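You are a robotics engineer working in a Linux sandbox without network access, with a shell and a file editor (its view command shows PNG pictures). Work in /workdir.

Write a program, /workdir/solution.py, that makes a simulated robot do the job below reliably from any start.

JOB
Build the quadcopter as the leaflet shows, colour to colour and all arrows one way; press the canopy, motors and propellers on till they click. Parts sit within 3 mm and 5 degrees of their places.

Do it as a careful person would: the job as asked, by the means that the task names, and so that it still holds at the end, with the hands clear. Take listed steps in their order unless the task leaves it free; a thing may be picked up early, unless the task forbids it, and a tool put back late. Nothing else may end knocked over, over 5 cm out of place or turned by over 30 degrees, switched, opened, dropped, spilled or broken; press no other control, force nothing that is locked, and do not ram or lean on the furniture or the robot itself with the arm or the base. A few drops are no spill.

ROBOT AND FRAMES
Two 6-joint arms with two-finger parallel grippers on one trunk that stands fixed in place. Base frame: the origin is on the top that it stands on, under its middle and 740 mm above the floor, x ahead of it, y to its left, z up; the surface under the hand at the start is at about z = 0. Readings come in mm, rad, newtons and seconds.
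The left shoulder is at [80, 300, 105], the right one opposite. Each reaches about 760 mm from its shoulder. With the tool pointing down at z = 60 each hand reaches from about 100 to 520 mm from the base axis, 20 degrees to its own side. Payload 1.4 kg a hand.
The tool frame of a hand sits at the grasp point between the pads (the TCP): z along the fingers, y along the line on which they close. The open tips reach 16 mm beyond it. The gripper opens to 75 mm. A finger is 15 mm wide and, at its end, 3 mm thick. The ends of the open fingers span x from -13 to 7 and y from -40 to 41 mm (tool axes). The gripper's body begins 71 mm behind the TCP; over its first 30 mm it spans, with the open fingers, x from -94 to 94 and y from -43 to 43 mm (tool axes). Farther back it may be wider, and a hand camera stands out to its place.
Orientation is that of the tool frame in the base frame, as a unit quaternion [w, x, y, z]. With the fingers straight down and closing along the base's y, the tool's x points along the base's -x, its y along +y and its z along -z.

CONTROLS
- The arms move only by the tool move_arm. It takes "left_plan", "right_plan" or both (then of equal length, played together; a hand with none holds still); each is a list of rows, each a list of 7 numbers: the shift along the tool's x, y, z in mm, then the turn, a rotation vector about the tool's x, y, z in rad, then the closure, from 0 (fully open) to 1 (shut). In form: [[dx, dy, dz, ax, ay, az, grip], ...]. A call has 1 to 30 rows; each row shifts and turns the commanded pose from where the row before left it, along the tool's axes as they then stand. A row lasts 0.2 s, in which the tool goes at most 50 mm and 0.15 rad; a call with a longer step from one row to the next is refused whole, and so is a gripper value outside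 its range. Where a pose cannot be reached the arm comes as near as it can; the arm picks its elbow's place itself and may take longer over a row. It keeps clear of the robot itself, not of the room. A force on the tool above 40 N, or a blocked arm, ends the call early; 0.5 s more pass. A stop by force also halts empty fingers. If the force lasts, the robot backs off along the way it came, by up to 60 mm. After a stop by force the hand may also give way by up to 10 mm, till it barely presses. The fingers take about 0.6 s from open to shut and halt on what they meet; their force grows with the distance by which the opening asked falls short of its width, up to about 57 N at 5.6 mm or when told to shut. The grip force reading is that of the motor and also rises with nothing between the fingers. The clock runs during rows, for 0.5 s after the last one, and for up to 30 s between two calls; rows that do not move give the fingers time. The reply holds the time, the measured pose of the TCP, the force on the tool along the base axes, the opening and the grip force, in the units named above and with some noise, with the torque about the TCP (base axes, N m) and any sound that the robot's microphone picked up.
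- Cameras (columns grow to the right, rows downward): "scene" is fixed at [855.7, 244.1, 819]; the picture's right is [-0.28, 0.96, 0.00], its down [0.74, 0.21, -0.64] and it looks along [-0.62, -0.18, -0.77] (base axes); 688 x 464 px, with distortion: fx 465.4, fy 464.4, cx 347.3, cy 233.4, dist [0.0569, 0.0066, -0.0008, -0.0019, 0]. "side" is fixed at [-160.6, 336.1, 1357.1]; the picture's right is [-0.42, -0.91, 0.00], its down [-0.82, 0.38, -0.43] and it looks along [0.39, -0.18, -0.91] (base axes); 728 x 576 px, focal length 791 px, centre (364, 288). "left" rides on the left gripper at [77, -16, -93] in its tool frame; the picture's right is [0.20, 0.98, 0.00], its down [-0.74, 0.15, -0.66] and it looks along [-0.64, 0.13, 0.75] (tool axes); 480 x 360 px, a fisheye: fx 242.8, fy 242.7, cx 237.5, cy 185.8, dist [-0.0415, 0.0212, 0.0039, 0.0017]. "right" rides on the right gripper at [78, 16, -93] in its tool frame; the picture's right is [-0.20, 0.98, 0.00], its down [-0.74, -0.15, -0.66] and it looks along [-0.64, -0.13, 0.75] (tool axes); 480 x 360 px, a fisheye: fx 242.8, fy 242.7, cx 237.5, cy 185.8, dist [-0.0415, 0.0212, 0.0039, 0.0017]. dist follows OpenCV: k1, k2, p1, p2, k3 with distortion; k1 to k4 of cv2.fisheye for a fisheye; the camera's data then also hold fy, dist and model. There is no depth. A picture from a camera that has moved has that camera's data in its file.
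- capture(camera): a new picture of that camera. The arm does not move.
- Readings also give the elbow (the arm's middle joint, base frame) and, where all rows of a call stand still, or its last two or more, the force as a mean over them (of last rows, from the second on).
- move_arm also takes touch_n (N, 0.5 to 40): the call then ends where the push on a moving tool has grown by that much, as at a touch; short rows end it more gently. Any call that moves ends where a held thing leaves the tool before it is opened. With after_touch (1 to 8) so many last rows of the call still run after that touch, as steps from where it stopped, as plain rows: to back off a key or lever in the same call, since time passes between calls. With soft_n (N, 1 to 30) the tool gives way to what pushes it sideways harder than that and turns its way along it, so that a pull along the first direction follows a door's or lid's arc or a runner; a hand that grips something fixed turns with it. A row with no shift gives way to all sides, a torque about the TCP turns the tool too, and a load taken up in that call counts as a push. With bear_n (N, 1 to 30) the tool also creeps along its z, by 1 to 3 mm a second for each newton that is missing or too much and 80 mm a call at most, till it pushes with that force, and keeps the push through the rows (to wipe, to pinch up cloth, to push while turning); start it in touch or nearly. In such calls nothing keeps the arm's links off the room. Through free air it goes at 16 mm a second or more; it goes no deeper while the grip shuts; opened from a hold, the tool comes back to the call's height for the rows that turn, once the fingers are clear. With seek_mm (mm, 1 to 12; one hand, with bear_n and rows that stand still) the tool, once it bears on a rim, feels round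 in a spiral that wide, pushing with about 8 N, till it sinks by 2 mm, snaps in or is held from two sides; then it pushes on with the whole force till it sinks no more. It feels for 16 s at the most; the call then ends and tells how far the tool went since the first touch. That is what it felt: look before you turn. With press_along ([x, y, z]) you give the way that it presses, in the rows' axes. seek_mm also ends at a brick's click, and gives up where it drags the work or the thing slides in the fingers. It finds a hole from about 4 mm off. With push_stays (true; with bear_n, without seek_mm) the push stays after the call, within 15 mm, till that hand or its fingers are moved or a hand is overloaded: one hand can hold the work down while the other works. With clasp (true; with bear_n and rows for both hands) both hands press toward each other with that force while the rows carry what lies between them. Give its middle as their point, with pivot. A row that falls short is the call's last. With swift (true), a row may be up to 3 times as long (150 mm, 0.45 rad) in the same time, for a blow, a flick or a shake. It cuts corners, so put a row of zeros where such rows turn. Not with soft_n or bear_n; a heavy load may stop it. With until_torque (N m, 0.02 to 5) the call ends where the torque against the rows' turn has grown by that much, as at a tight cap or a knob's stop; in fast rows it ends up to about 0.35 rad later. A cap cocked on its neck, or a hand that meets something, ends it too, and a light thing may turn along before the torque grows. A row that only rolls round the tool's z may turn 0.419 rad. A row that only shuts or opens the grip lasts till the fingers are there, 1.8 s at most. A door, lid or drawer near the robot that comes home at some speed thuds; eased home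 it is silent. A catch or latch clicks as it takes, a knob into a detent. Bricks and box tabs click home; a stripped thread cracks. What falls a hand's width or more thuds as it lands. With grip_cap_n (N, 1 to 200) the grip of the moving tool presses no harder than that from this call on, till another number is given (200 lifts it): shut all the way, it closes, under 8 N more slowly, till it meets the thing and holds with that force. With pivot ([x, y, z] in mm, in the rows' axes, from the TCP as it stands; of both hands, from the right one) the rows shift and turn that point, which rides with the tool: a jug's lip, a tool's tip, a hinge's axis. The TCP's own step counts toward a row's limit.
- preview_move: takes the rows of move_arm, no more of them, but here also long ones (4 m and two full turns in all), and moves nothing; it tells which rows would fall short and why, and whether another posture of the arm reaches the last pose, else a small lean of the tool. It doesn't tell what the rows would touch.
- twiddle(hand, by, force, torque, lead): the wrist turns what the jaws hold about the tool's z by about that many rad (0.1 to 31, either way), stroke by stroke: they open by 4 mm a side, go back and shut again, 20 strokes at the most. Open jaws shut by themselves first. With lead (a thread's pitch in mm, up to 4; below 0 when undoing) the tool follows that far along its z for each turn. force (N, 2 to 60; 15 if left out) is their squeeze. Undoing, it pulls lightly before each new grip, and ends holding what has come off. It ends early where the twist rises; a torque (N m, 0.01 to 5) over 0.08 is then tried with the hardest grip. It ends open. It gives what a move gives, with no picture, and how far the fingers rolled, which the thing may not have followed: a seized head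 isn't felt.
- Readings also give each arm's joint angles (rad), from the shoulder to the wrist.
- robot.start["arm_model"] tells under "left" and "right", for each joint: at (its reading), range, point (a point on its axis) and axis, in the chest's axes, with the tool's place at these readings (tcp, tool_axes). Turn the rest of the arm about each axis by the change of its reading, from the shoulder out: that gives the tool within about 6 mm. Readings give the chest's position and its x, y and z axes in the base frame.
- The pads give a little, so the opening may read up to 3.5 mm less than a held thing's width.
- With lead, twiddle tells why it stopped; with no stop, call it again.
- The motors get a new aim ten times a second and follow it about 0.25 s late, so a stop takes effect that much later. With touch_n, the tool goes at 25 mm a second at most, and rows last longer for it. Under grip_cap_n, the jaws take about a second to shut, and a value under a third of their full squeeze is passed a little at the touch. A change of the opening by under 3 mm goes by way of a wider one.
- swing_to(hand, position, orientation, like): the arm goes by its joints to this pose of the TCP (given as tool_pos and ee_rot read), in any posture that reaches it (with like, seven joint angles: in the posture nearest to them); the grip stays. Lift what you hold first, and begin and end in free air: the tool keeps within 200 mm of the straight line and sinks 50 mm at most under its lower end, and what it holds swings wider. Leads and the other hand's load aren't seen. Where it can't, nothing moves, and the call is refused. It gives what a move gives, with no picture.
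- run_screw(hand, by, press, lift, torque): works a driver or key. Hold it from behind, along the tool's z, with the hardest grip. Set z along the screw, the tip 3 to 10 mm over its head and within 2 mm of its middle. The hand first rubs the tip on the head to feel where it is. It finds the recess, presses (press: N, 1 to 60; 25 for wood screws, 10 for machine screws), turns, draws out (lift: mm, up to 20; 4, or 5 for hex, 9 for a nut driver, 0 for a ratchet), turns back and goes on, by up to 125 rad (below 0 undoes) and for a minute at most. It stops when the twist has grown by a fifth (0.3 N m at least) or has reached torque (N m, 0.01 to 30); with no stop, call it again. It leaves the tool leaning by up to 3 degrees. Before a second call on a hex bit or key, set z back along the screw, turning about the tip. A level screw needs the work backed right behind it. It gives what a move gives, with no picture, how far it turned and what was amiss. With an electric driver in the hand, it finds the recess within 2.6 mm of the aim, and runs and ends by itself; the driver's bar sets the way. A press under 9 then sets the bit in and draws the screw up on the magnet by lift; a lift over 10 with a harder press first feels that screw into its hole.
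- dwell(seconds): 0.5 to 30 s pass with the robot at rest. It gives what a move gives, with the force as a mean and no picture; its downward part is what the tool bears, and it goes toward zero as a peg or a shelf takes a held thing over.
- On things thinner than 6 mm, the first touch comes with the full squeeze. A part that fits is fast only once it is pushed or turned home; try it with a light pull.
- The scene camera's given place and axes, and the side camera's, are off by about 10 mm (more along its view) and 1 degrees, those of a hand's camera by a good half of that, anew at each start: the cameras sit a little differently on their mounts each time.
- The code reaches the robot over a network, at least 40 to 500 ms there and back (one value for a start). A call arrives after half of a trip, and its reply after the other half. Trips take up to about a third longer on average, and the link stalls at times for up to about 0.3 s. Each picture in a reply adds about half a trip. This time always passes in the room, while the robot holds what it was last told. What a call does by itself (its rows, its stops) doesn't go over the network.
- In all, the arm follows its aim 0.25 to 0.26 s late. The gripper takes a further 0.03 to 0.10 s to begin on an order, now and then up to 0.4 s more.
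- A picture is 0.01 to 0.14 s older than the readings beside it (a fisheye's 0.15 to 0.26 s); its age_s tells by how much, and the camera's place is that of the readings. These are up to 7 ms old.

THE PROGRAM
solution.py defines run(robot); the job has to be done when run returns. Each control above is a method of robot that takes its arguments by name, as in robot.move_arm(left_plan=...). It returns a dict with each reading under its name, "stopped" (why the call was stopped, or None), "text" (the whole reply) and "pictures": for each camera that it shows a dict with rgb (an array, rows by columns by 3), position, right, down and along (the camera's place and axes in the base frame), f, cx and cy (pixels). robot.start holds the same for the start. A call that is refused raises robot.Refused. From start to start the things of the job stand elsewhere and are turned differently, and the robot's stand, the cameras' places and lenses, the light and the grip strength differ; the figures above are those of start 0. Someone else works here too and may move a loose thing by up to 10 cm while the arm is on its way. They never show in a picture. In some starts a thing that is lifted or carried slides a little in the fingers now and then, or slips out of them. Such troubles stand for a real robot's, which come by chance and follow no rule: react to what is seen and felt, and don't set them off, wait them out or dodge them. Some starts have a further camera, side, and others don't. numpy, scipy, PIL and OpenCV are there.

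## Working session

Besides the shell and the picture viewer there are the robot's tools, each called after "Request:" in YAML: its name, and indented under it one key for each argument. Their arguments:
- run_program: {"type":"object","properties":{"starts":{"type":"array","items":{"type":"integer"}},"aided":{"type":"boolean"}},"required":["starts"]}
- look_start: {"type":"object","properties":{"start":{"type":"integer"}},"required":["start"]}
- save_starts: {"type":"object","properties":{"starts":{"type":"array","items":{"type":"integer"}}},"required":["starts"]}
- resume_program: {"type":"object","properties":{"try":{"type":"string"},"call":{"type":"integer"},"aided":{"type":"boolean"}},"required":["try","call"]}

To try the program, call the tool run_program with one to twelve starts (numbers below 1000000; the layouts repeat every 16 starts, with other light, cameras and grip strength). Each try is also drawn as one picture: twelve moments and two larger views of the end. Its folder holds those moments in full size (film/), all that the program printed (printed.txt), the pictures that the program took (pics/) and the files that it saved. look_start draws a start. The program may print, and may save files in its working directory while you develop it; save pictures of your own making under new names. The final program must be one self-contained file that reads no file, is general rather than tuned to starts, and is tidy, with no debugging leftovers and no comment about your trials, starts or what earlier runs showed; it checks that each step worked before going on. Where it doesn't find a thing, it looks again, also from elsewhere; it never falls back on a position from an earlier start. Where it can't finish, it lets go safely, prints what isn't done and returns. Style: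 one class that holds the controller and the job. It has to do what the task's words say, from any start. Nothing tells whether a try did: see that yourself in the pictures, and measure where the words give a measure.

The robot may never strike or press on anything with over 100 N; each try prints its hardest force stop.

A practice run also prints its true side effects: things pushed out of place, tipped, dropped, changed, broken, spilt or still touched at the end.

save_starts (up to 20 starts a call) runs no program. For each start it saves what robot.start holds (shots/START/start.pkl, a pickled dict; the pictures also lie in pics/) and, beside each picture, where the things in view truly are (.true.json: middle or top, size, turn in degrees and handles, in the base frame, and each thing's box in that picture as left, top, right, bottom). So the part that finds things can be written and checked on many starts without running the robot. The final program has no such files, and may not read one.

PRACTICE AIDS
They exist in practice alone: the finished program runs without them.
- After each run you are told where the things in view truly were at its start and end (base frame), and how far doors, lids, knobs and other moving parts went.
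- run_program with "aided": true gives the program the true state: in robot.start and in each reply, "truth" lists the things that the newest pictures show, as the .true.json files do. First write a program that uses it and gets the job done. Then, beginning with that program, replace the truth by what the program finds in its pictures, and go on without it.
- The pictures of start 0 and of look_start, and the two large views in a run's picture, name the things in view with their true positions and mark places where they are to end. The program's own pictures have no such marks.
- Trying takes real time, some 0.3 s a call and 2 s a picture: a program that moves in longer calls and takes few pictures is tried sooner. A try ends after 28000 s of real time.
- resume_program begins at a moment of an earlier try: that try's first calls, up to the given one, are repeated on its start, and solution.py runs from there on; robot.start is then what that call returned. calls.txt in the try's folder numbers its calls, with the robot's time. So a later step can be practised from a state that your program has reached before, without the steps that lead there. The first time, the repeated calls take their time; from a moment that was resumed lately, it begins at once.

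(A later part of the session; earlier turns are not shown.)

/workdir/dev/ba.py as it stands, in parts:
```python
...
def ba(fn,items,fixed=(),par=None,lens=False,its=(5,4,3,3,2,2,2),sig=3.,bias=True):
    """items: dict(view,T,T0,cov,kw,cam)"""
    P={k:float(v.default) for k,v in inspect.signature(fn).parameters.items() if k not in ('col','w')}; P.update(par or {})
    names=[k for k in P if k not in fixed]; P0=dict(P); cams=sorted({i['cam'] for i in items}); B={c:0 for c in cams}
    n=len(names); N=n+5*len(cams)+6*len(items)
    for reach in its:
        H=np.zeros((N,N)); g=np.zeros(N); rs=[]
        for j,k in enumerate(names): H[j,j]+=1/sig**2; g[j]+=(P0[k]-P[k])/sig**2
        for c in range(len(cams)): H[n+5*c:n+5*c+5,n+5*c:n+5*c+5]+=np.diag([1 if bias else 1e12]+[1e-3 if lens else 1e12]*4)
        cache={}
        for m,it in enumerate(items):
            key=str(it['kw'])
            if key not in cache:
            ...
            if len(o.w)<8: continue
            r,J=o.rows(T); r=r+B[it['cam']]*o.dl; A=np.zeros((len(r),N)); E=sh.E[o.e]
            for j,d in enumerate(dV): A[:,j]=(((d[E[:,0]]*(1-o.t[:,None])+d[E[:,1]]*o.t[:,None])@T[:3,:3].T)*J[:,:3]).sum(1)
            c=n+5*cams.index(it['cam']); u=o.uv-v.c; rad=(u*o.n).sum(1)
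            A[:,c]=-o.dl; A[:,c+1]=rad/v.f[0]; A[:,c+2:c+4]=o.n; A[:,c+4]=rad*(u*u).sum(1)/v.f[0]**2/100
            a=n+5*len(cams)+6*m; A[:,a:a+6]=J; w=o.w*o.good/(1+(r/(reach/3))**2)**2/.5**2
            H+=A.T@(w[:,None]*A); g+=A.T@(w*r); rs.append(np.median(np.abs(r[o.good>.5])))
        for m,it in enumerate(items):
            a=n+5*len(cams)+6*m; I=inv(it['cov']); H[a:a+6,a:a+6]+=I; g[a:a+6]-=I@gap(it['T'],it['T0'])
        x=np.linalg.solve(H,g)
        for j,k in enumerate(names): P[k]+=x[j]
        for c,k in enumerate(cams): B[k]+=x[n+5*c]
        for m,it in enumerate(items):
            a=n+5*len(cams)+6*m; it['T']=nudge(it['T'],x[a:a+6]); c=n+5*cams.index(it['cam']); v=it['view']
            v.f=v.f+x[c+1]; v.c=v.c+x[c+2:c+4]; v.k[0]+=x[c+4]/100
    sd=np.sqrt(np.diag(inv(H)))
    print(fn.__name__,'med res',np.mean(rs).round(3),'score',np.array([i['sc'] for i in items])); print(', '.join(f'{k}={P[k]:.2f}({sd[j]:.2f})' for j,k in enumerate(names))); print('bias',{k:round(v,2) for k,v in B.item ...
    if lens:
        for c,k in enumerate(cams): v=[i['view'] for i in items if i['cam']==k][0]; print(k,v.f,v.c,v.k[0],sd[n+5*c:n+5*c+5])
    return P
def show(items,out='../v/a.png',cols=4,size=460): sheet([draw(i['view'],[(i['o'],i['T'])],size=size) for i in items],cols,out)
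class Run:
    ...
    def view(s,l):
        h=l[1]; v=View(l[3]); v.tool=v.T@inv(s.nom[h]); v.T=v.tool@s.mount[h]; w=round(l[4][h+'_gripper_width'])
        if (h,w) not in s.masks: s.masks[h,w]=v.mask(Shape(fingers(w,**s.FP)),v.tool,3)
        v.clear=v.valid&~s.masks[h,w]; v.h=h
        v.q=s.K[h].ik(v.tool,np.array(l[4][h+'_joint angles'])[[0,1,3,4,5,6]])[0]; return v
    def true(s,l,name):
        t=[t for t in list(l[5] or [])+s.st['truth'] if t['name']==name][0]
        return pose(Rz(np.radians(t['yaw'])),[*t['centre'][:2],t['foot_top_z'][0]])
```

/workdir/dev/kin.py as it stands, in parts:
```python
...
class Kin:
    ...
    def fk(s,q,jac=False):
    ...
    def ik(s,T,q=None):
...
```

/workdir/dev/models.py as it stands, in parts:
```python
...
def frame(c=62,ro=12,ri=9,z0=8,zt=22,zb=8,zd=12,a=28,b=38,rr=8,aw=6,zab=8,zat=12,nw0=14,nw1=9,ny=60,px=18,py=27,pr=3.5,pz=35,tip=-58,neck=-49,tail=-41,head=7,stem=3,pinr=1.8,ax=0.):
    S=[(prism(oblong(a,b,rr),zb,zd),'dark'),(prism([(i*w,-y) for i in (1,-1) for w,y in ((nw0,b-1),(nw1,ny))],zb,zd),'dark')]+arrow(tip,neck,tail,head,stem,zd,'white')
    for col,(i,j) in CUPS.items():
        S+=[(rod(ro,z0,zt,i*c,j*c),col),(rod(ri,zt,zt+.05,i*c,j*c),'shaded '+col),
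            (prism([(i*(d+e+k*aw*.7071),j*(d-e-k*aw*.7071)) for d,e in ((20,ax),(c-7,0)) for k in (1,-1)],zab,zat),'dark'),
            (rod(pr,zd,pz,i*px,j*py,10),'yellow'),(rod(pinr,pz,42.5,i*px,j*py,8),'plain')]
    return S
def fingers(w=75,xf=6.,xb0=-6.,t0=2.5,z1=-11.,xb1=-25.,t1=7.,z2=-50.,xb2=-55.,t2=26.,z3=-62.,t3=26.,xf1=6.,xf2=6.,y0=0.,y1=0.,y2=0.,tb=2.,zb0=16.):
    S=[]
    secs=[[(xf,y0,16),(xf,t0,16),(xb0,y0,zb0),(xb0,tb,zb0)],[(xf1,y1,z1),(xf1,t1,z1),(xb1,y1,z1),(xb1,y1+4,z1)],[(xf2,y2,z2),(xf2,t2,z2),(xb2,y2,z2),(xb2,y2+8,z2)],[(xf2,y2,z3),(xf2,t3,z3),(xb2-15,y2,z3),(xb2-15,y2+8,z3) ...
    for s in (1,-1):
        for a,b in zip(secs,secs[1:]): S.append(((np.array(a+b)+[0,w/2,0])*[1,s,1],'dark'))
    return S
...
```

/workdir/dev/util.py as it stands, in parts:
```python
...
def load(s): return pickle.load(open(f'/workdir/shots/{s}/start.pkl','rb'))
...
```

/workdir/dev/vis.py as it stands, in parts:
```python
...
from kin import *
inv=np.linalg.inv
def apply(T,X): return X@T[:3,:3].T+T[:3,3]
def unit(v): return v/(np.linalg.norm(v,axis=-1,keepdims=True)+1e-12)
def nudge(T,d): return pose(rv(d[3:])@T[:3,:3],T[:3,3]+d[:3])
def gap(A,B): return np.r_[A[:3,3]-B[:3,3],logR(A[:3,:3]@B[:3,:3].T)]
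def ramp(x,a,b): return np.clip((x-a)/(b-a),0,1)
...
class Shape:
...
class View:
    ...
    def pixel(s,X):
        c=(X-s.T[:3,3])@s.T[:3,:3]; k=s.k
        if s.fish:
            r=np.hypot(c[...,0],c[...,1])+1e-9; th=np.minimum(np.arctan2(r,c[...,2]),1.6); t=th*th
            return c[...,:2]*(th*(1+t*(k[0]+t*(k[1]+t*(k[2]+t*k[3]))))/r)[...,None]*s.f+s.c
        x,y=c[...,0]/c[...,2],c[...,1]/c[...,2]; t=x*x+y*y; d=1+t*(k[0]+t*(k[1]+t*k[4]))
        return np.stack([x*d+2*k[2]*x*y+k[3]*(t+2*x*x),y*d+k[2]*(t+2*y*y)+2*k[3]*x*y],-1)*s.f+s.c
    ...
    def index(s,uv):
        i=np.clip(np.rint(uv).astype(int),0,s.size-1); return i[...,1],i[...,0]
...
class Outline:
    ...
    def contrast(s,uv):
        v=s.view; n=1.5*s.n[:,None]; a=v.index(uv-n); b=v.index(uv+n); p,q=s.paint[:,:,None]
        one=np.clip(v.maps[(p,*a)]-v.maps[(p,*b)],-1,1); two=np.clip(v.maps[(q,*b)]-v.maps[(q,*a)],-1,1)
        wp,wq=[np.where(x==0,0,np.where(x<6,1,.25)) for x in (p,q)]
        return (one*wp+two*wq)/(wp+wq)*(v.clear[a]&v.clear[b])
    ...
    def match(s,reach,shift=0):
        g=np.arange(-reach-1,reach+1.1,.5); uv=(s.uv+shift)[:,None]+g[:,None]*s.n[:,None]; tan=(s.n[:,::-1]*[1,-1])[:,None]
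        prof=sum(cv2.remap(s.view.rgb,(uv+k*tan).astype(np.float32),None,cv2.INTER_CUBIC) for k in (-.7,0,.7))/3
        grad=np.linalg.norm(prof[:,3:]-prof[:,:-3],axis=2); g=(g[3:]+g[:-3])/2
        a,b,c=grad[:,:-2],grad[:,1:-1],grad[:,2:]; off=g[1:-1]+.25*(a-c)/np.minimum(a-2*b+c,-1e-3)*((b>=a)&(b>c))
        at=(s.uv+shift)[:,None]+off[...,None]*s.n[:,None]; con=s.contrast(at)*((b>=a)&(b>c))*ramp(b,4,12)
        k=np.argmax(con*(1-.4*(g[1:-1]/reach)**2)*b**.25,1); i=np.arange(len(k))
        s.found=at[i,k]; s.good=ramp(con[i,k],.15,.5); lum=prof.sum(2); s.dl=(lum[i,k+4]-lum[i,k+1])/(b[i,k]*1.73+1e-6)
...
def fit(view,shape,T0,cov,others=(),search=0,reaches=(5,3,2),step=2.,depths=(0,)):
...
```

```bash
cd /workdir/dev; head -12 ../runs/004_start4/printed.txt | cut -c1-120
python3 - <<'E'
s=open('vis.py').read()
s=s.replace('''        grad=np.linalg.norm(prof[:,3:]-prof[:,:-3],axis=2); g=(g[3:]+g[:-3])/2
''','''        prof=np.maximum(prof,0); lin=prof**GAMMA[0]; grad=np.linalg.norm(lin[:,3:]-lin[:,:-3],axis=2); g=(g[3:]+g[:-3])/2
''').replace("con=s.contrast(at)*((b>=a)&(b>c))*ramp(b,4,12)","peak=(b>=a)&(b>c); b=np.linalg.norm(prof[:,4:-1]-prof[:,1:-4],axis=2); con=s.contrast(at)*peak*ramp(b,4,12)").replace("inv=np.linalg.inv","inv=np.linalg.inv\nGAMMA=[2.]")
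open('vis.py','w').write(s)
E
cat > f4.py <<'E'
from ba import *
import vis
P0=pickle.load(open('frame.pkl','rb')); F=Shape(frame(**P0)); cov=np.diag([10,10,10,.06,.06,.06])**2
for name in ('004_start4','004_start10'):
  R=Run(name); items=[]
  e=[np.linalg.norm(R.K[l[1]].fk(np.array(l[3][l[1]+'_joint angles'])[[0,1,3,4,5,6]])[:3,3]-l[3][l[1]+'_tool_pos']) for l in R.log if l[0]=='move']; print('fk',np.max(e),np.mean(e))
  for l in R.pics:
    if 'frame' not in l[2]: continue
    v=R.view(l); T0=R.true(l,'quadcopter frame')
    T,_,sc,o=fit(v,F,T0,cov,search=24,reaches=(10,6,4,3),step=4)
    if sc>.5: items.append(dict(view=v,T=T,T0=T0,cov=cov,kw={},cam=l[1]))
  print(len(items))
  for g in (1,1.5,2.2):
    vis.GAMMA[0]=g; print('gamma',g); P=ba(frame,items,fixed=('c','pinr'),par=P0,its=(2,2))
  vis.GAMMA[0]=1.5
  P=ba(frame,items,fixed=('c','pinr'),par=P,lens=True,its=(2,2,2))
E
time python3 f4.py | sed 's/score \[.*//' | grep -v '^ 0'
```

```text
right t 197.8 err [ 1.1 -0.4  3.4] [-0.25 -0.03 -0.13] [-0.8, -0.2, 2.3] None
right t 198.8 err [ 0.7 -0.4  2.9] [-0.11  0.04 -0.24] [-2.1, 0.8, 2.1] None
right t 199.8 err [ 1.7 -1.1  2.5] [-0.11  0.04 -0.24] [0.2, 0.7, 1.7] None
right t 200.9 err [ 1.7 -1.2  5.6] [-0.11  0.04 -0.24] [-0.4, -0.1, 5.9] None
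right t 201.9 err [ 1.8 -1.2 10.4] [-0.11  0.04 -0.24] [1.1, -0.7, 10.9] None
right t 202.9 err [ 1.8 -1.2 15.2] [-0.11  0.04 -0.24] [1.4, -1.4, 16.4] None
right t 203.9 err [ 1.5 -1.4 19.8] [-0.11  0.04 -0.24] [2.3, -0.9, 21.2] None
right t 205.0 err [ 1.  -1.  24.3] [-0.18  0.19 -0.24] [1.9, -1.0, 26.0] None
right t 206.0 err [ 1.6 -1.1 15.1] [-0.25 -0.03 -0.24] [3.8, -1.8, 15.0] None
right t 207.0 err [ 1.6 -1.1  5.6] [-0.25 -0.03 -0.24] [2.0, -1.4, 5.1] None
right t 208.0 err [-0.4  0.7 -3. ] [ 0.26  0.39 -0.24] [1.2, 0.5, -2.4] None
right t 209.1 err [-0.8  1.  -3.9] [ 0.12  0.32 -0.24] [-0.7, 0.0, -2.7] None
fk 0.803904417861665 0.3859560810020413
40
gamma 1
frame med res 0.183 
ro=12.05(0.01), ri=9.20(0.01), z0=11.70(0.08), zt=24.91(0.08), zb=11.37(0.09), zd=16.60(0.08), a=30.09(0.02), b=40.07(0.02), rr=7.79(0.11), aw=6.62(0.02), zab=11.62(0.08), zat=16.25(0.08), nw0=15.16(0.05), nw1=9.01(0.04), ny=62.04(0.03), px=18.54(0.02), py=28.01(0.02), pr=3.24(0.02), pz=36.51(0.11), tip=-59.13(0.07), neck=-49.00(0.04), tail=-40.92(0.05), head=7.83(0.06), stem=2.75(0.03), ax=-0.02(0.02)
bias {'left': np.float64(0.25), 'right': np.float64(0.24)}
gamma 1.5
frame med res 0.176 
ro=12.07(0.01), ri=9.13(0.01), z0=11.73(0.09), zt=24.96(0.08), zb=11.48(0.09), zd=16.72(0.08), a=30.07(0.02), b=40.07(0.02), rr=7.78(0.11), aw=6.61(0.02), zab=11.72(0.08), zat=16.41(0.09), nw0=15.11(0.05), nw1=9.01(0.04), ny=62.05(0.03), px=18.51(0.02), py=28.02(0.02), pr=3.29(0.02), pz=36.46(0.12), tip=-59.02(0.07), neck=-49.00(0.04), tail=-40.96(0.05), head=7.80(0.06), stem=2.72(0.03), ax=-0.02(0.02)
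bias {'left': np.float64(0.12), 'right': np.float64(0.13)}
gamma 2.2
frame med res 0.178 
ro=12.09(0.01), ri=9.11(0.01), z0=11.73(0.09), zt=25.02(0.08), zb=11.53(0.09), zd=16.79(0.08), a=30.08(0.02), b=40.09(0.02), rr=7.81(0.11), aw=6.61(0.02), zab=11.73(0.09), zat=16.52(0.09), nw0=15.07(0.05), nw1=9.04(0.04), ny=62.08(0.03), px=18.50(0.02), py=28.01(0.02), pr=3.31(0.02), pz=36.42(0.12), tip=-58.92(0.07), neck=-49.01(0.04), tail=-41.00(0.05), head=7.78(0.06), stem=2.67(0.03), ax=-0.02(0.02)
bias {'left': np.float64(-0.01), 'right': np.float64(0.01)}
frame med res 0.167 
ro=12.06(0.01), ri=9.18(0.01), z0=11.76(0.09), zt=25.15(0.08), zb=11.49(0.09), zd=16.77(0.08), a=30.08(0.02), b=40.06(0.02), rr=7.80(0.11), aw=6.62(0.02), zab=11.72(0.09), zat=16.45(0.09), nw0=15.12(0.05), nw1=9.03(0.04), ny=62.05(0.03), px=18.49(0.02), py=27.99(0.02), pr=3.28(0.02), pz=36.43(0.12), tip=-58.96(0.07), neck=-49.00(0.04), tail=-40.96(0.05), head=7.78(0.06), stem=2.69(0.03), ax=-0.01(0.02)
bias {'left': np.float64(0.15), 'right': np.float64(0.15)}
left [242.25 242.15] [238.02 185.52] -0.04384000258792694 [0.01 0.34 0.48 0.68 0.08]
right [242.67 242.57] [237.07 186.02] -0.04160164742175868 [0.01 0.3  0.39 0.51 0.06]
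fk 0.6745564713184132 0.39913833579678193
40
gamma 1
frame med res 0.195 
ro=12.10(0.01), ri=9.15(0.01), z0=11.62(0.08), zt=24.70(0.07), zb=11.27(0.08), zd=16.38(0.07), a=30.07(0.02), b=40.08(0.02), rr=7.75(0.10), aw=6.60(0.02), zab=11.49(0.07), zat=16.12(0.07), nw0=15.09(0.06), nw1=9.05(0.05), ny=62.08(0.04), px=18.55(0.02), py=28.03(0.02), pr=3.31(0.01), pz=36.38(0.09), tip=-59.13(0.09), neck=-49.05(0.04), tail=-40.98(0.05), head=7.80(0.08), stem=2.77(0.03), ax=-0.00(0.01)
bias {'left': np.float64(0.12), 'right': np.float64(0.15)}
gamma 1.5
frame med res 0.192 
ro=12.11(0.01), ri=9.12(0.01), z0=11.62(0.08), zt=24.74(0.07), zb=11.32(0.08), zd=16.42(0.07), a=30.06(0.02), b=40.07(0.02), rr=7.73(0.10), aw=6.59(0.02), zab=11.52(0.07), zat=16.20(0.07), nw0=15.08(0.06), nw1=9.08(0.05), ny=62.10(0.04), px=18.54(0.02), py=28.04(0.02), pr=3.33(0.01), pz=36.41(0.09), tip=-59.03(0.09), neck=-49.05(0.04), tail=-41.02(0.05), head=7.77(0.08), stem=2.73(0.03), ax=-0.00(0.01)
bias {'left': np.float64(0.04), 'right': np.float64(0.07)}
gamma 2.2
frame med res 0.194 
ro=12.12(0.01), ri=9.12(0.01), z0=11.65(0.08), zt=24.81(0.07), zb=11.37(0.08), zd=16.48(0.07), a=30.08(0.02), b=40.07(0.02), rr=7.72(0.10), aw=6.59(0.02), zab=11.54(0.07), zat=16.29(0.08), nw0=15.08(0.06), nw1=9.11(0.05), ny=62.13(0.04), px=18.54(0.02), py=28.05(0.02), pr=3.34(0.01), pz=36.49(0.09), tip=-58.93(0.09), neck=-49.04(0.04), tail=-41.05(0.05), head=7.76(0.08), stem=2.69(0.03), ax=-0.00(0.01)
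bias {'left': np.float64(-0.05), 'right': np.float64(-0.01)}
frame med res 0.185 
ro=12.11(0.01), ri=9.17(0.01), z0=11.59(0.08), zt=24.82(0.07), zb=11.32(0.08), zd=16.41(0.07), a=30.07(0.02), b=40.07(0.02), rr=7.75(0.10), aw=6.59(0.02), zab=11.49(0.08), zat=16.19(0.08), nw0=15.09(0.06), nw1=9.09(0.05), ny=62.10(0.04), px=18.55(0.02), py=28.04(0.02), pr=3.34(0.01), pz=36.48(0.09), tip=-59.00(0.09), neck=-49.05(0.04), tail=-41.03(0.05), head=7.76(0.08), stem=2.72(0.03), ax=-0.01(0.01)
bias {'left': np.float64(0.05), 'right': np.float64(0.09)}
left [242.72 242.62] [237.77 186.43] -0.04116434840698966 [0.01 0.3  0.41 0.57 0.07]
right [243.3 243.2] [238.36 187.25] -0.04190933508148979 [0.01 0.27 0.38 0.51 0.05]
real	0m18.938s
user	0m35.675s
sys	0m1.317s
```

```bash
cd /workdir/dev; sed -i 's/GAMMA=\[2.\]/GAMMA=[2.1]/' vis.py
python3 - <<'E'
s=open('ba.py').read()
s=s.replace("N=n+5*len(cams)+6*len(items)","G=[i.get('tie',m) for m,i in enumerate(items)]; G=[G.index(x) for x in G]; U=sorted(set(G)); G=[U.index(x) for x in G]; N=n+5*len(cams)+6*len(U)").replace("6*m;","6*G[m];").replace("I=inv(it['cov']);","I=inv(it['cov'])/G.count(G[m]);").replace("'score',np.array([i['sc'] for i in items]))","'score',np.percentile([i['sc'] for i in items],[0,25,50,75,100]))")
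open('ba.py','w').write(s)
E
cat > f5.py <<'E'
from ba import *
items=[]; cov=np.diag([8,8,8,.012,.012,.012])**2; FP=pickle.load(open('fing.pkl','rb'))
def add(p,r,h,cam,C,T=None):
    v=View(p); v.T=C; w=r[h+'_gripper_width']; v.clear=v.valid.copy(); v.clear[285:]=False
    if T is None: T,_,sc,o=fit(v,Shape(fingers(w,**FP)),np.eye(4),cov,search=30,reaches=(12,8,5,3),depths=range(-20,21,5),step=4)
    v.maps=v.maps.astype(np.float16)
    items.append(dict(view=v,T=T,T0=np.eye(4),cov=cov,kw=dict(w=round(w,1)),cam='c',tie=cam))
for s in range(16):
    d=load(s)
    for h in ('left','right'): add(d['pictures'][h],d,h,f'{s}{h}',inv(Kin(d['arm_model'][h],np.array([0,0,105.])).T0)@View(d['pictures'][h]).T)
for name in ('004_start4','004_start10','004_start11'):
    R=Run(name)
    for h in ('left','right'):
        for l in [l for l in R.pics if l[1]==h][:12]: add(l[3],l[4],h,name+h,R.nom[h],R.nom[h]@inv(R.mount[h]))
P=ba(fingers,items,sig=6,fixed=('xf',),par=FP,its=(4,3,2,2,2))
for k in (0,1):
    g=np.array([gap(inv(i['view'].T)@inv(i['T'])@i['view'].T,np.eye(4))*D for i in items[k:32:2]]); print(g.mean(0),g.std(0))
    g=np.array([gap(i['T'],np.eye(4))*D for i in items[k:32:2]]); print(g.mean(0),g.std(0))
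pickle.dump(P,open('fing.pkl','wb'))
E
cat > f6.py <<'E'
from ba import *
P0=dict(c=62,ro=12.05,ri=9.1,z0=12,zt=25.1,zb=12,zd=17,a=30.05,b=40.05,rr=8,aw=6.55,zab=12,zat=16.9,nw0=15.1,nw1=9.05,ny=62.05,px=18.5,py=28,pr=3.3,pz=37,tip=-59,neck=-49,tail=-41,head=7.8,stem=2.7)
pickle.dump(P0,open('frame.pkl','wb')); F=Shape(frame(**P0)); cov=np.diag([10,10,10,.06,.06,.06])**2; out={}
for name in ('003_start8','004_start4','004_start10','004_start11'):
  R=Run(name); last={}
  for l in R.log:
    if l[0]=='move': last[l[1]]=l; continue
    if 'frame' not in l[2]: continue
    v=R.view(l); T0=R.true(l,'quadcopter frame')
    T,P,sc,o=fit(v,F,T0,cov,search=24,reaches=(10,6,4,3,2,2),step=2)
    qc=R.K[v.h].ik(last[v.h][2],v.q)[0]
    if sc>.5: out.setdefault((name,v.h),[]).append(dict(q=v.q,e=qc-v.q,M=inv(v.tool)@T,P=P,T0=T0,K=R.K[v.h],sc=sc))
pickle.dump(out,open('cal.pkl','wb'))
E
python3 f5.py; python3 f6.py
cat > f7.py <<'E'
from ba import *
from scipy.optimize import least_squares
out=pickle.load(open('cal.pkl','rb'))
def grav(K,q):
    T,J,P=K.fk(q,True); A=J[3:].T; cg=[(P[1]+P[2])/2,(P[2]+P[3])/2,(P[3]+P[4])/2,T[:3,3]-110*T[:3,2]]; m=[1.2,1.,.7,.8]; first=[1,2,3,5]
    return np.array([sum(mm*9.81e-3*(A[j]@np.cross(c-P[j],[0,0,-1])) for c,mm,f in zip(cg,m,first) if f>=j) for j in range(6)])
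for mode in ('off','off mount','off mount sag','off mount play','off mount sag play'):
  print(mode)
  for key,L in out.items():
    sg=np.r_[[.05]*6,np.array([1,1,1,.01,.01,.01])*('mount' in mode),[.3,.3,.005],np.array([0,.005,.005,.02,.02,0])*('sag' in mode),np.array([.005]*6)*('play' in mode)]
    for d in L: d['g']=grav(d['K'],d['q']); d['W']=np.linalg.cholesky(inv(d['P']*4+np.diag([.2,.2,.2,.001,.001,.001])**2)).T
    def res(z):
        x=z*sg; return np.array([gap(d['K'].fk(d['q']+x[:6]+x[15:21]*d['g']+x[21:27]*np.tanh(d['e']/.004))@nudge(np.eye(4),x[6:12])@d['M'],nudge(d['T0'],np.r_[x[12:14],0,0,0,x[14]])) for d in L])
    z=least_squares(lambda z:np.r_[np.concatenate([d['W']@r for d,r in zip(L,res(z))]),z],np.zeros(27),max_nfev=5).x; x=z*sg
    print(key[0][4:],key[1][0],'rms',np.sqrt((res(z)**2).mean(0))*D,'off',x[:6]*57.3,*(['mnt',x[6:12]*D] if mode=='off mount' else []),*(['sag',x[16:20]*1e3] if 'sag' in mode else []),*(['play',x[21:]*1e3] if 'play' in mode else []))
print(np.mean([np.sqrt(np.diag(d['P'])) for d in L],0)*D, L[0]['g'])
E
python3 f7.py
```

```text
fingers med res 0.135 score [0.54 0.79 0.87 0.91 0.99]
xb0=-5.48(0.07), t0=2.85(0.02), z1=-10.13(0.07), xb1=-27.28(0.08), t1=7.39(0.02), z2=-53.13(0.07), xb2=-64.76(0.21), t2=25.36(0.02), z3=-61.63(0.06), t3=25.35(0.03), xf1=6.93(0.06), xf2=7.57(0.11), y0=-0.06(0.02), y1=0.72(0.02), y2=3.56(0.02), tb=2.00(6.00), zb0=15.31(0.09)
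bias {'c': np.float64(-0.28)}
[ 0.55 -3.59 -1.16 -0.99  0.11  0.11] [3.48 4.21 7.5  0.34 0.32 0.28]
[-2.   -0.39 -0.08  0.36  0.94 -0.01] [5.82 3.24 6.63 0.27 0.34 0.33]
[ 0.2  -1.79  1.62 -1.06  0.25  0.12] [2.94 3.06 7.65 0.35 0.34 0.32]
[ 1.56 -0.43 -0.93  0.04  1.1   0.07] [4.69 3.68 6.66 0.36 0.38 0.27]
off
start8 r rms [0.72 1.47 1.06 0.98 0.74 0.21] off [-0.12  0.28 -0.24  1.12  0.65  2.09]
start8 l rms [0.52 0.82 0.96 0.81 0.76 0.23] off [-0.16  0.5  -0.32  1.04 -0.04  2.74]
start4 r rms [1.25 1.21 1.19 0.83 0.74 0.33] off [ 0.19 -0.1   0.06 -1.11 -0.76  1.06]
start4 l rms [2.44 1.78 2.18 0.77 0.85 0.41] off [ 1.23 -0.66  0.95 -3.52 -0.18  3.01]
start10 r rms [2.05 1.54 1.56 0.8  0.89 0.37] off [-1.54  1.16 -0.48  2.88  1.46  0.98]
start10 l rms [1.4  0.86 0.79 0.85 0.95 0.32] off [ 0.27  0.23  0.13  0.39  1.99 -0.11]
start11 r rms [0.83 1.11 1.09 0.64 0.87 0.38] off [ 0.72  0.56 -0.33 -0.62  0.31  1.3 ]
start11 l rms [1.25 0.95 0.87 0.76 0.7  0.35] off [ 0.33  0.41 -0.25  0.29  0.12 -5.51]
off mount
start8 r rms [0.65 0.5  0.64 0.36 0.33 0.21] off [-0.13  0.33 -0.04  0.15  0.69  2.  ] mnt [ 0.66  0.46 -1.46  0.18  1.26 -0.03]
start8 l rms [0.6  0.34 0.71 0.24 0.5  0.24] off [-0.1   0.4  -0.07  0.43  0.11  2.66] mnt [-0.06 -0.13 -0.63  0.05  0.94 -0.07]
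start4 r rms [0.57 0.74 1.17 0.34 0.36 0.13] off [ 0.15 -0.34  0.57 -1.58 -0.86  0.98] mnt [-1.2   0.2  -1.73  0.19  1.03 -0.01]
start4 l rms [0.87 0.92 1.63 0.21 0.66 0.2 ] off [ 1.2  -0.74  1.23 -3.83 -0.3   2.56] mnt [ 0.64  0.23 -2.99  0.09  0.94 -0.16]
start10 r rms [1.03 1.58 1.15 0.38 0.48 0.2 ] off [-1.58  0.69 -0.59  2.99  1.29  0.74] mnt [-0.23 -0.73  1.39 -0.02  1.24  0.22]
start10 l rms [0.98 0.81 0.48 0.35 0.51 0.15] off [ 0.24  0.09  0.7  -0.25  1.91 -0.33] mnt [-1.16  0.07 -3.07 -0.08  1.13 -0.01]
start11 r rms [0.56 0.67 0.94 0.34 0.56 0.18] off [ 0.66  0.23  0.2  -1.17  0.08  1.18] mnt [-1.23 -0.02 -0.9   0.32  1.04  0.05]
start11 l rms [0.69 0.78 0.48 0.35 0.43 0.2 ] off [ 0.28  0.08  0.41 -0.26  0.04 -5.51] mnt [-0.65  0.22 -2.95  0.02  0.93  0.17]
off mount sag
start8 r rms [0.52 0.43 0.57 0.31 0.3  0.21] off [-0.12 -0.15  0.66  0.22  0.75  2.02] sag [  0.72  -2.16  10.68 -11.29]
start8 l rms [0.59 0.36 0.63 0.2  0.44 0.25] off [-0.1  -0.71  1.47  0.19  0.12  2.68] sag [ 1.45 -4.   12.04  3.17]
start4 r rms [0.64 0.53 0.37 0.33 0.4  0.11] off [ 0.17 -1.85  1.82 -1.71 -0.83  0.99] sag [ 2.34 -2.86 13.18 17.03]
start4 l rms [0.73 0.83 0.46 0.4  0.56 0.16] off [ 1.18 -3.06  1.57 -4.28 -0.36  2.61] sag [3.54 1.51 3.96 9.76]
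start10 r rms [1.08 1.42 0.55 0.4  0.44 0.19] off [-1.68  0.9  -1.    3.09  1.21  0.63] sag [-0.96  0.13 15.05  9.91]
start10 l rms [0.99 0.75 0.5  0.37 0.49 0.14] off [ 0.26 -0.06  0.88 -0.07  1.93 -0.27] sag [ 0.26 -1.67  9.93  7.04]
start11 r rms [0.52 0.55 0.53 0.42 0.58 0.18] off [ 0.67 -1.18  0.59 -1.47  0.09  1.15] sag [ 1.82  0.92  4.85 13.53]
start11 l rms [0.67 0.73 0.55 0.37 0.42 0.19] off [ 0.31 -0.01  0.84 -0.02  0.06 -5.44] sag [-0.08 -2.64 10.39  9.51]
off mount play
start8 r rms [0.21 0.2  0.49 0.2  0.12 0.13] off [ 0.13 -0.11  0.66 -0.4   0.97  1.98] play [-5.15 -2.29 -3.79 -2.58  0.29  0.17]
start8 l rms [0.51 0.25 0.61 0.14 0.33 0.17] off [-0.    0.02  0.65 -0.07  0.22  2.64] play [-0.31  1.56 -0.83  3.25 -1.59 -2.7 ]
start4 r rms [0.66 0.64 1.05 0.27 0.33 0.11] off [ 0.24 -0.33  0.53 -1.48 -0.74  1.12] play [-1.54  0.06 -1.48 -1.89 -0.52 -0.6 ]
start4 l rms [0.71 0.66 1.46 0.23 0.66 0.15] off [ 1.19 -0.94  1.34 -3.84 -0.37  2.4 ] play [-3.57  2.33 -0.55 -1.04 -3.   -0.57]
start10 r rms [0.9  1.3  1.   0.3  0.46 0.15] off [-1.63  0.91 -0.71  3.    1.34  0.77] play [-3.57 -1.91  0.07 -1.68 -0.03 -2.07]
start10 l rms [0.81 0.57 0.51 0.31 0.42 0.1 ] off [ 0.36  0.19  0.34 -0.06  1.96 -0.51] play [-3.53 -1.74 -0.77 -1.75  0.08 -1.06]
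start11 r rms [0.49 0.45 0.82 0.31 0.53 0.13] off [ 0.69  0.47  0.04 -1.16  0.11  1.16] play [-3.19  0.98  0.81  0.21 -1.43 -1.96]
start11 l rms [0.59 0.68 0.39 0.35 0.36 0.13] off [ 0.37  0.11  0.29 -0.25  0.1  -5.58] play [-3.1  -1.25 -0.5  -1.81  0.39 -1.21]
off mount sag play
start8 r rms [0.21 0.18 0.41 0.19 0.13 0.13] off [ 0.14 -0.48  1.59 -0.34  0.99  2.01] sag [ 0.54 -3.3   6.53  3.66] play [-5.15 -2.48 -3.48 -2.25  0.2   0.19]
start8 l rms [0.46 0.24 0.59 0.15 0.33 0.17] off [-0.   -0.25  1.53 -0.01  0.21  2.65] sag [ 0.37 -3.41  7.26  8.6 ] play [-0.59  1.8  -0.4   3.01 -1.38 -2.57]
start4 r rms [0.63 0.46 0.38 0.31 0.39 0.09] off [ 0.2  -1.71  1.55 -1.64 -0.79  1.05] sag [ 2.23 -2.33 11.47 17.59] play [-1.21 -0.35 -0.09 -0.6  -0.18 -0.52]
start4 l rms [0.63 0.49 0.46 0.34 0.57 0.12] off [ 1.18 -3.26  1.22 -3.98 -0.44  2.42] sag [ 3.99  1.75  6.14 14.23] play [-3.96 -1.73 -1.59 -1.53 -3.34 -0.55]
start10 r rms [0.89 1.14 0.55 0.37 0.41 0.15] off [-1.74  1.08 -0.94  2.99  1.26  0.66] sag [-0.96  0.06 13.27  6.43] play [-4.24 -0.98 -0.33 -1.11 -0.32 -2.15]
start10 l rms [0.75 0.54 0.51 0.34 0.39 0.11] off [ 0.39 -0.06 -0.17  0.22  1.99 -0.45] sag [ 0.39  0.42  9.16 10.68] play [-3.69 -1.73 -0.62 -1.79 -0.35 -1.18]
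start11 r rms [0.48 0.42 0.55 0.35 0.56 0.14] off [ 0.68 -0.67  0.12 -1.31  0.09  1.14] sag [1.54 1.24 2.53 9.94] play [-2.24 -0.04  0.61 -0.04 -0.89 -1.52]
start11 l rms [0.59 0.64 0.47 0.35 0.34 0.13] off [ 0.4  -0.09  0.9  -0.16  0.13 -5.57] sag [ 0.38 -2.54  7.39 10.72] play [-3.12 -1.79 -0.67 -1.75  0.48 -0.98]
[0.1  0.12 0.16 0.11 0.12 0.05] [ 0.    4.68  5.3   0.35 -0.31  0.04]
```

```bash
cd /workdir/dev; cat > f8.py <<'E'
from ba import *
out=pickle.load(open('cal.pkl','rb'))
def grav(K,q):
    T,J,P=K.fk(q,True); A=J[3:].T; cg=[(P[1]+P[2])/2,(P[2]+P[3])/2,(P[3]+P[4])/2,T[:3,3]-110*T[:3,2]]; m=[1.2,1.,.7,.8]; first=[1,2,3,5]
    return np.array([sum(mm*9.81e-3*(A[j]@np.cross(c-P[j],[0,0,-1])) for c,mm,f in zip(cg,m,first) if f>=j) for j in range(6)])
def cols(d,off):
    T,J,P=d['K'].fk(d['q']+off,True); X=(T@d['M'])[:3,3]; A=J[3:].T; Jq=np.vstack([np.cross(A,X-P).T,A.T]); R=T[:3,:3]; g=grav(d['K'],d['q']); dq=d['q']-[.6,.3,1.6,1,1.57,0]
    tw=lambda a,p:np.r_[np.cross(a,X-p),a]
    return dict(off=Jq*.05,mount=np.c_[np.vstack([R,0*R]),np.array([tw(a,T[:3,3]) for a in R.T]).T*.02],frame=np.eye(6)[:,[0,1,5]]*[.3,.3,.005],sag=Jq*g*[0,.005,.005,.02,.02,.02],play=Jq*np.tanh(d['e']/.004)*.005,
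      gplay=Jq*np.tanh(g/.03)*.005,lin=Jq*dq*.02,quad=Jq*dq**2*.02,base=np.c_[np.eye(6)[:,:3]*3,tw([1,0,0],P[0])*.01,tw([0,1,0],P[0])*.01],
      axes=np.array([tw(unit(np.cross(A[i],A[i+1]+.01*unit(P[i+1]-P[i]))),P[i+1]) for i in range(5)]).T*.01,
      h3=np.c_[Jq*np.sin(3*d['q']),Jq*np.cos(3*d['q'])]*.005),gap(T@d['M'],d['T0'])
for mode in ('','sag','play','gplay','lin','base','axes','sag play','sag play gplay','sag play lin','sag play lin quad','sag play base','sag play axes','sag play h3','sag play lin gplay'):
    rs=[];xs=[]
    for key,L in out.items():
        if len(L)<15: continue
        off=np.zeros(6)
        for it in range(2):
            C=[cols(d,off) for d in L]; A=[np.hstack([c[k] for k in ('off mount frame '+mode).split()]) for c,_ in C]; r=[r for _,r in C]; W=[inv(d['P']*4+np.diag([.2,.2,.2,.001,.001,.001])**2) for d in L]
            Hs=[a.T@w@a for a,w in zip(A,W)]; gs=[a.T@w@e for a,w,e in zip(A,W,r)]; H=sum(Hs)+np.eye(len(Hs[0])); x=-np.linalg.solve(H,sum(gs)); off+=x[:6]*.05
        rs+=[e-a@np.linalg.solve(H-h,sum(gs)-g) for a,e,h,g in zip(A,r,Hs,gs)]; xs.append(x[15:])
    print(f'{mode:22s} LOO rms',np.sqrt(np.mean(np.square(rs),0))*D,'med',np.median(np.abs(rs),0)*D*1.48)
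print(np.array(xs))
E
python3 f8.py
```

```text
                       LOO rms [0.87 1.05 1.   0.34 0.52 0.19] med [0.97 1.03 0.85 0.33 0.65 0.21]
sag                    LOO rms [0.91 1.   0.62 0.41 0.5  0.18] med [0.93 0.93 0.61 0.41 0.61 0.23]
play                   LOO rms [0.87 0.92 1.02 0.31 0.49 0.15] med [0.83 0.77 0.99 0.32 0.6  0.16]
gplay                  LOO rms [0.9  1.04 1.02 0.36 0.49 0.19] med [1.12 1.01 0.81 0.34 0.58 0.2 ]
lin                    LOO rms [0.86 0.9  0.62 0.36 0.51 0.22] med [1.01 0.96 0.67 0.39 0.64 0.23]
base                   LOO rms [0.76 0.89 0.58 0.22 0.3  0.16] med [0.74 0.93 0.56 0.22 0.29 0.18]
axes                   LOO rms [0.94 1.05 1.1  0.29 0.39 0.19] med [0.95 1.03 1.02 0.27 0.4  0.21]
sag play               LOO rms [0.91 0.89 0.67 0.37 0.47 0.14] med [0.9  0.76 0.65 0.35 0.56 0.15]
sag play gplay         LOO rms [0.92 0.97 0.7  0.37 0.46 0.15] med [0.87 0.83 0.74 0.4  0.51 0.18]
sag play lin           LOO rms [0.81 0.86 0.67 0.37 0.47 0.21] med [0.78 0.73 0.71 0.38 0.54 0.22]
sag play lin quad      LOO rms [0.88 0.82 0.79 0.38 0.47 0.23] med [0.96 0.68 0.81 0.39 0.53 0.23]
sag play base          LOO rms [0.67 0.65 0.37 0.2  0.2  0.12] med [0.52 0.55 0.37 0.21 0.21 0.1 ]
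sag play axes          LOO rms [0.94 0.9  0.8  0.32 0.36 0.15] med [0.76 0.83 0.82 0.34 0.4  0.14]
sag play h3            LOO rms [0.88 0.84 0.87 0.37 0.46 0.23] med [0.92 0.77 0.84 0.38 0.54 0.24]
sag play lin gplay     LOO rms [0.83 0.91 0.7  0.37 0.45 0.22] med [0.93 0.83 0.71 0.39 0.53 0.21]
[[-0.    0.75 -1.35  0.97  0.89 -1.21 -0.29 -0.12 -0.09 -0.19  0.06  0.26  0.37 -0.36  0.04  0.25 -0.13  0.01 -0.   -0.01  0.01  0.11 -0.03  0.68]
 [-0.    0.4   0.87  0.05 -0.47  1.09 -0.62 -0.1  -0.14 -0.29 -0.6  -0.19  0.34  0.34 -0.41 -0.22 -0.52  0.03 -0.   -0.01  0.01  0.04  1.03 -0.11]
 [-0.   -1.07  1.96 -0.89 -0.91 -1.37 -0.57 -0.25 -0.05 -0.18 -0.17  0.08 -1.12  1.6   0.32 -0.38 -0.64 -0.12 -0.    0.02 -0.01  0.59  0.47 -0.03]
 [-0.    0.08  0.18  0.34  0.52  0.52 -0.59 -0.3  -0.08 -0.4  -0.08 -0.4  -0.62 -0.35 -0.16  0.06 -0.09  0.04 -0.   -0.    0.    0.06 -0.19 -0.2 ]
 [-0.   -0.3   0.65 -0.19  0.51  0.71 -0.46  0.04  0.12 -0.02 -0.23 -0.35  0.02  1.2   0.13  0.07  0.02  0.08 -0.    0.   -0.    0.44 -0.17  0.11]
 [-0.   -0.16  0.16 -0.22  0.19  0.77 -0.59 -0.5  -0.26 -0.39 -0.   -0.24 -0.42  0.52  0.22 -0.61 -0.13  0.   -0.    0.01 -0.   -0.09 -0.24 -0.28]]
```

```bash
cd /workdir/dev; sed -n '1,/h3=/p' f8.py > f9.py; cat >> f9.py <<'E'
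def cols2(d,off):
    c,r=cols(d,off); T,J,P=d['K'].fk(d['q']+off,True); X=(T@d['M'])[:3,3]; A=J[3:].T; tw=lambda a,p:np.r_[np.cross(a,X-p),a]
    c['len']=np.array([np.r_[unit(P[i+1]-P[i]),0,0,0] for i in (1,2,3)]).T*1.5
    c['twist']=np.array([tw(unit(P[i+1]-P[i]),P[i+1]) for i in (1,2,3)]).T*.01
    return c,r
for mode in ('base sag play','base play','base sag play len','base sag play axes twist len','base sag play lin','base sag play gplay','base sag play h3'):
    rs=[];xs=[];ev=0
    for key,L in out.items():
        if len(L)<15: continue
        off=np.zeros(6)
        for it in range(3):
            C=[cols2(d,off) for d in L]; A=[np.hstack([c[k] for k in ('off mount frame '+mode).split()]) for c,_ in C]; r=[r-a[:,:6]@off/.05 for (_,r),a in zip(C,A)]; W=[inv(d['P']*3+np.diag([.3,.3,.2,.001,.001,.001])**2) for d in L]
            Hs=[a.T@w@a for a,w in zip(A,W)]; gs=[a.T@w@e for a,w,e in zip(A,W,r)]; H=sum(Hs)+np.eye(len(Hs[0])); x=-np.linalg.solve(H,sum(gs)); off=x[:6]*.05
        ev+=sum(e@w@e for w,e in zip(W,r))+x@sum(gs)+np.linalg.slogdet(H)[1]
        rs+=[e-a@np.linalg.solve(H-h,sum(gs)-g) for a,e,h,g in zip(A,r,Hs,gs)]; xs.append(x)
    print(f'{mode:22s} ev {ev:.0f} LOO rms',np.sqrt(np.mean(np.square(rs),0))*D)
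    if mode=='base sag play':
        for x in xs: print('off',x[:6]*.05*57.3,'mnt',x[6:12]*[1,1,1,1.15,1.15,1.15],'base',x[15:20]*[3,3,3,.573,.573],'sag',x[21:26]*[5,5,20,20,20],'play',x[26:]*5)
E
python3 f9.py
```

```text
base sag play          ev 1680 LOO rms [0.66 0.63 0.35 0.2  0.2  0.12]
off [-0.36 -0.09 -0.02 -1.15 -0.96  1.17] mnt [-0.58  0.07  0.69 -0.02  1.49  0.12] base [-6.83 -2.46 -0.66 -0.15 -0.67] sag [ 0.85 -1.67 12.91 16.94 -5.52] play [-2.34  0.04 -0.24 -1.26 -0.11 -1.  ]
off [ 0.25 -0.48  0.21 -3.87 -0.72  2.06] mnt [ 0.72  0.25 -0.25  0.06  1.28 -0.58] base [-9.6   2.48  0.4  -0.04 -1.01] sag [1.66 0.52 7.2  4.54 8.27] play [-3.72 -0.8  -0.96 -0.94 -2.78 -0.68]
off [-0.64 -0.53  0.98  2.8   0.99  0.51] mnt [ 0.4  -0.18 -0.33  0.13  1.45  0.27] base [10.56  4.19 -1.61 -0.21 -0.68] sag [ 1.08 -1.82 16.67  9.66  4.64] play [-2.64 -0.58 -0.23 -1.02 -0.48 -2.07]
off [ 0.51 -0.73  1.14  0.11  1.65 -0.58] mnt [-1.08  0.22 -1.09  0.03  1.44 -0.13] base [ 3.65 -3.21 -1.27  0.19 -0.84] sag [ 1.22 -1.64  9.66 11.85 -4.81] play [-3.27 -0.94 -0.42 -1.21 -0.8  -0.42]
off [ 0.2  -0.1   0.08 -1.16 -0.25  0.98] mnt [-0.47 -0.14 -0.88  0.17  1.16  0.3 ] base [-3.14 -0.47 -0.26 -0.23 -0.99] sag [ 1.19 -0.19  5.84  8.16  5.65] play [-2.39 -0.47  0.04 -0.59 -0.81 -0.67]
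off [-0.05 -0.    0.73 -0.48 -0.05 -5.45] mnt [ 0.24  0.67 -0.84  0.15  1.31  0.2 ] base [ 0.86 -4.13  2.08  0.01 -0.74] sag [ 0.93 -0.16 10.9  20.15  1.71] play [-3.3  -0.92 -0.43 -1.37 -1.26 -0.81]
base play              ev 1944 LOO rms [0.74 0.74 0.47 0.2  0.23 0.11]
base sag play len      ev 1690 LOO rms [0.66 0.62 0.37 0.2  0.2  0.12]
base sag play axes twist len ev 1791 LOO rms [0.74 0.68 0.38 0.21 0.2  0.13]
base sag play lin      ev 1768 LOO rms [0.66 0.63 0.36 0.2  0.19 0.12]
base sag play gplay    ev 1721 LOO rms [0.66 0.66 0.37 0.2  0.2  0.12]
base sag play h3       ev 1761 LOO rms [0.68 0.59 0.41 0.19 0.2  0.12]
```

```bash
cd /workdir/dev; python3 - <<'E'
s=open('f5.py').read()
s=s.replace("cov=np.diag([8,8,8,.012,.012,.012])**2; FP=pickle.load(open('fing.pkl','rb'))","cov=np.diag([8,8,8,.008,.008,.008])**2; FP=pickle.load(open('fing.pkl','rb')); FP.update(xf1=6.4,xf2=6.1)").replace("fixed=('xf',),par=FP,its=(4,3,2,2,2))","fixed=('xf','xf2','tb'),par=FP,its=(4,3,2,2,2),bias=False)")
open('f5.py','w').write(s)
E
python3 f5.py
cat > g1.py <<'E'
from ba import *
import sys
F=Shape(frame(**pickle.load(open('frame.pkl','rb')))); views=[]
for name in ('003_start8','004_start4','004_start10','004_start11'):
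  R=Run(name); last={}
  for l in R.pics:
    if l[2] in ('fing','other'): continue
    v=R.view(l); T0=R.true(l,'quadcopter frame'); ok=False
    if 'frame' in l[2]:
        T,P,sc,o=fit(v,F,T0,np.diag([10,10,10,.06,.06,.06])**2,search=24,reaches=(10,6,4,3,2,2),step=2); ok=sc>.6
        if ok: v.T=T0@inv(T)@v.T
    views.append((l[3],v.T,np.packbits(v.clear),ok,l[2],{t['name']:R.true(l,t['name']) for t in l[5] if not t.get('tilt',1)}))
pickle.dump(views,open('views.pkl','wb'))
E
python3 g1.py
cat > g2.py <<'E'
from ba import *
import sys
views=pickle.load(open('views.pkl','rb'))
for kind in sys.argv[1:]:
    fn=globals()[kind]; items=[]; par=pickle.load(open(kind+'.pkl','rb')) if os.path.exists(kind+'.pkl') else {}
    par={k:v for k,v in par.items() if k in inspect.signature(fn).parameters}
    for p,C,clear,ok,tag,tr in views:
        v=None
        for n,T0 in tr.items():
            if kind not in n or np.linalg.norm(T0[:3,3]-C[:3,3])>(215 if kind=='motor' else 260): continue
            if v is None: v=View(p,C); v.clear=np.unpackbits(clear).reshape(360,480)>0; v.maps=v.maps.astype(np.float16)
            if not v.clear[v.index(v.pixel(T0[:3,3]+np.array([[12,0,10],[-12,0,10],[0,12,10],[0,-12,10]])))].all(): continue
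            kw=dict(col=n.split()[0]) if kind in('motor','prop') else {}
            cov=np.diag([1.5,1.5,.7,.005,.005,.02] if ok else [8,8,4,.04,.04,.06])**2
            T,_,sc,o=fit(v,Shape(fn(**kw,**par)),T0,cov,search=6 if ok else 24,reaches=(6,4,3))
            if sc>.2: items.append(dict(view=v,T=T,T0=T0,cov=cov,kw=kw,cam='c',d=np.linalg.norm(T0[:3,3]-C[:3,3])))
    print(len(items)); P=ba(fn,items,par=par,fixed=('sr','ri') if kind=='board' else ('sr',),bias=False)
    pickle.dump(P,open(kind+'.pkl','wb')); items.sort(key=lambda i:i['d']); show(items[:10],f'../v/{kind}.png',5,380)
E
python3 g2.py motor prop battery board canopy; python3 -c "
from util import *
cv2.imwrite('../v/a.png',np.vstack([cv2.imread(f'../v/{k}.png')[:h] for k,h in (('motor',380),('prop',760),('battery',380),('board',380))]))"
```

```text
fingers med res 0.155 score [0.55 0.8  0.87 0.93 0.99]
xb0=-5.75(0.06), t0=2.91(0.02), z1=-10.06(0.06), xb1=-28.54(0.06), t1=7.47(0.02), z2=-53.01(0.06), xb2=-67.17(0.13), t2=25.52(0.02), z3=-61.21(0.05), t3=25.44(0.02), xf1=6.38(0.03), y0=-0.22(0.01), y1=0.60(0.01), y2=3.48(0.01), zb0=15.58(0.08)
bias {'c': np.float64(-0.0)}
[ 0.12 -1.18 -0.78 -0.    0.27  0.26] [3.5  4.25 7.51 0.33 0.3  0.27]
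[-1.52 -0.39 -0.2   0.37 -0.07 -0.02] [5.81 3.24 6.66 0.26 0.33 0.31]
[ 0.69  0.55  2.05 -0.08  0.07 -0.02] [2.99 3.09 7.67 0.34 0.32 0.32]
[ 2.05 -0.44 -1.07  0.02  0.08  0.06] [4.69 3.68 6.69 0.36 0.37 0.24]
51
motor med res 0.131 score [0.79 0.9  0.93 0.96 1.  ]
r=8.50(3.00), b0=8.50(3.00), b1=19.00(3.00), zt=23.46(0.15), ro=6.47(0.02), ri=3.43(0.01)
bias {'c': np.float64(0.0)}
46
prop med res 0.337 score [0.37 0.47 0.68 0.85 0.97]
r=6.32(0.02), zh=14.52(0.10), rt=4.39(0.22), zt=16.53(0.22), zb=10.98(0.07), pitch=0.28(0.00), x0=3.78(2.81), w0=2.08(1.05), w1=4.77(0.03), w2=6.31(0.03), w3=5.83(0.03), w4=3.99(0.04), w5=1.57(0.05), x5=35.97(0.07)
bias {'c': np.float64(-0.0)}
22
battery med res 0.113 score [0.41 0.67 0.73 0.89 0.96]
a=14.23(0.04), bb=11.25(0.03), h=18.28(0.19), ch=2.04(0.11)
bias {'c': np.float64(-0.0)}
11
board med res 0.141 score [0.43 0.55 0.65 0.69 0.73]
a=23.67(0.06), b=33.31(0.10), rr=4.11(0.16), t=2.20(0.07), px=18.58(0.06), py=28.24(0.08), ro=3.98(0.02), ca=9.29(0.06), cb=10.12(0.06), cy=7.97(0.05), tip=-29.24(0.12), neck=-17.04(0.07), tail=-7.16(0.09), head=9.38(0.08), stem=3.28(0.03), kx=18.00(0.06), ky=-0.51(0.05), ka=3.13(0.03), kb=5.80(0.05), kh=0.34(0.07)
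bias {'c': np.float64(-0.0)}
26
canopy med res 0.145 score [0.29 0.53 0.64 0.71 0.79]
a=27.38(0.08), b=36.69(0.12), rr=7.07(0.13), zs=34.84(0.22), a1=27.77(0.06), b1=36.99(0.08), ins=6.96(0.12), h=45.16(0.14), tip=-17.59(0.09), neck=1.65(0.06), tail=16.94(0.08), head=14.68(0.07), stem=5.26(0.02), vy=5.09(0.13), vb=14.08(0.08), v0=12.20(0.16), vd=4.96(0.02), vh=2.76(0.04), wa=14.96(0.05), w0=17.50(0.18), w1=30.56(0.18)
bias {'c': np.float64(-0.0)}
```

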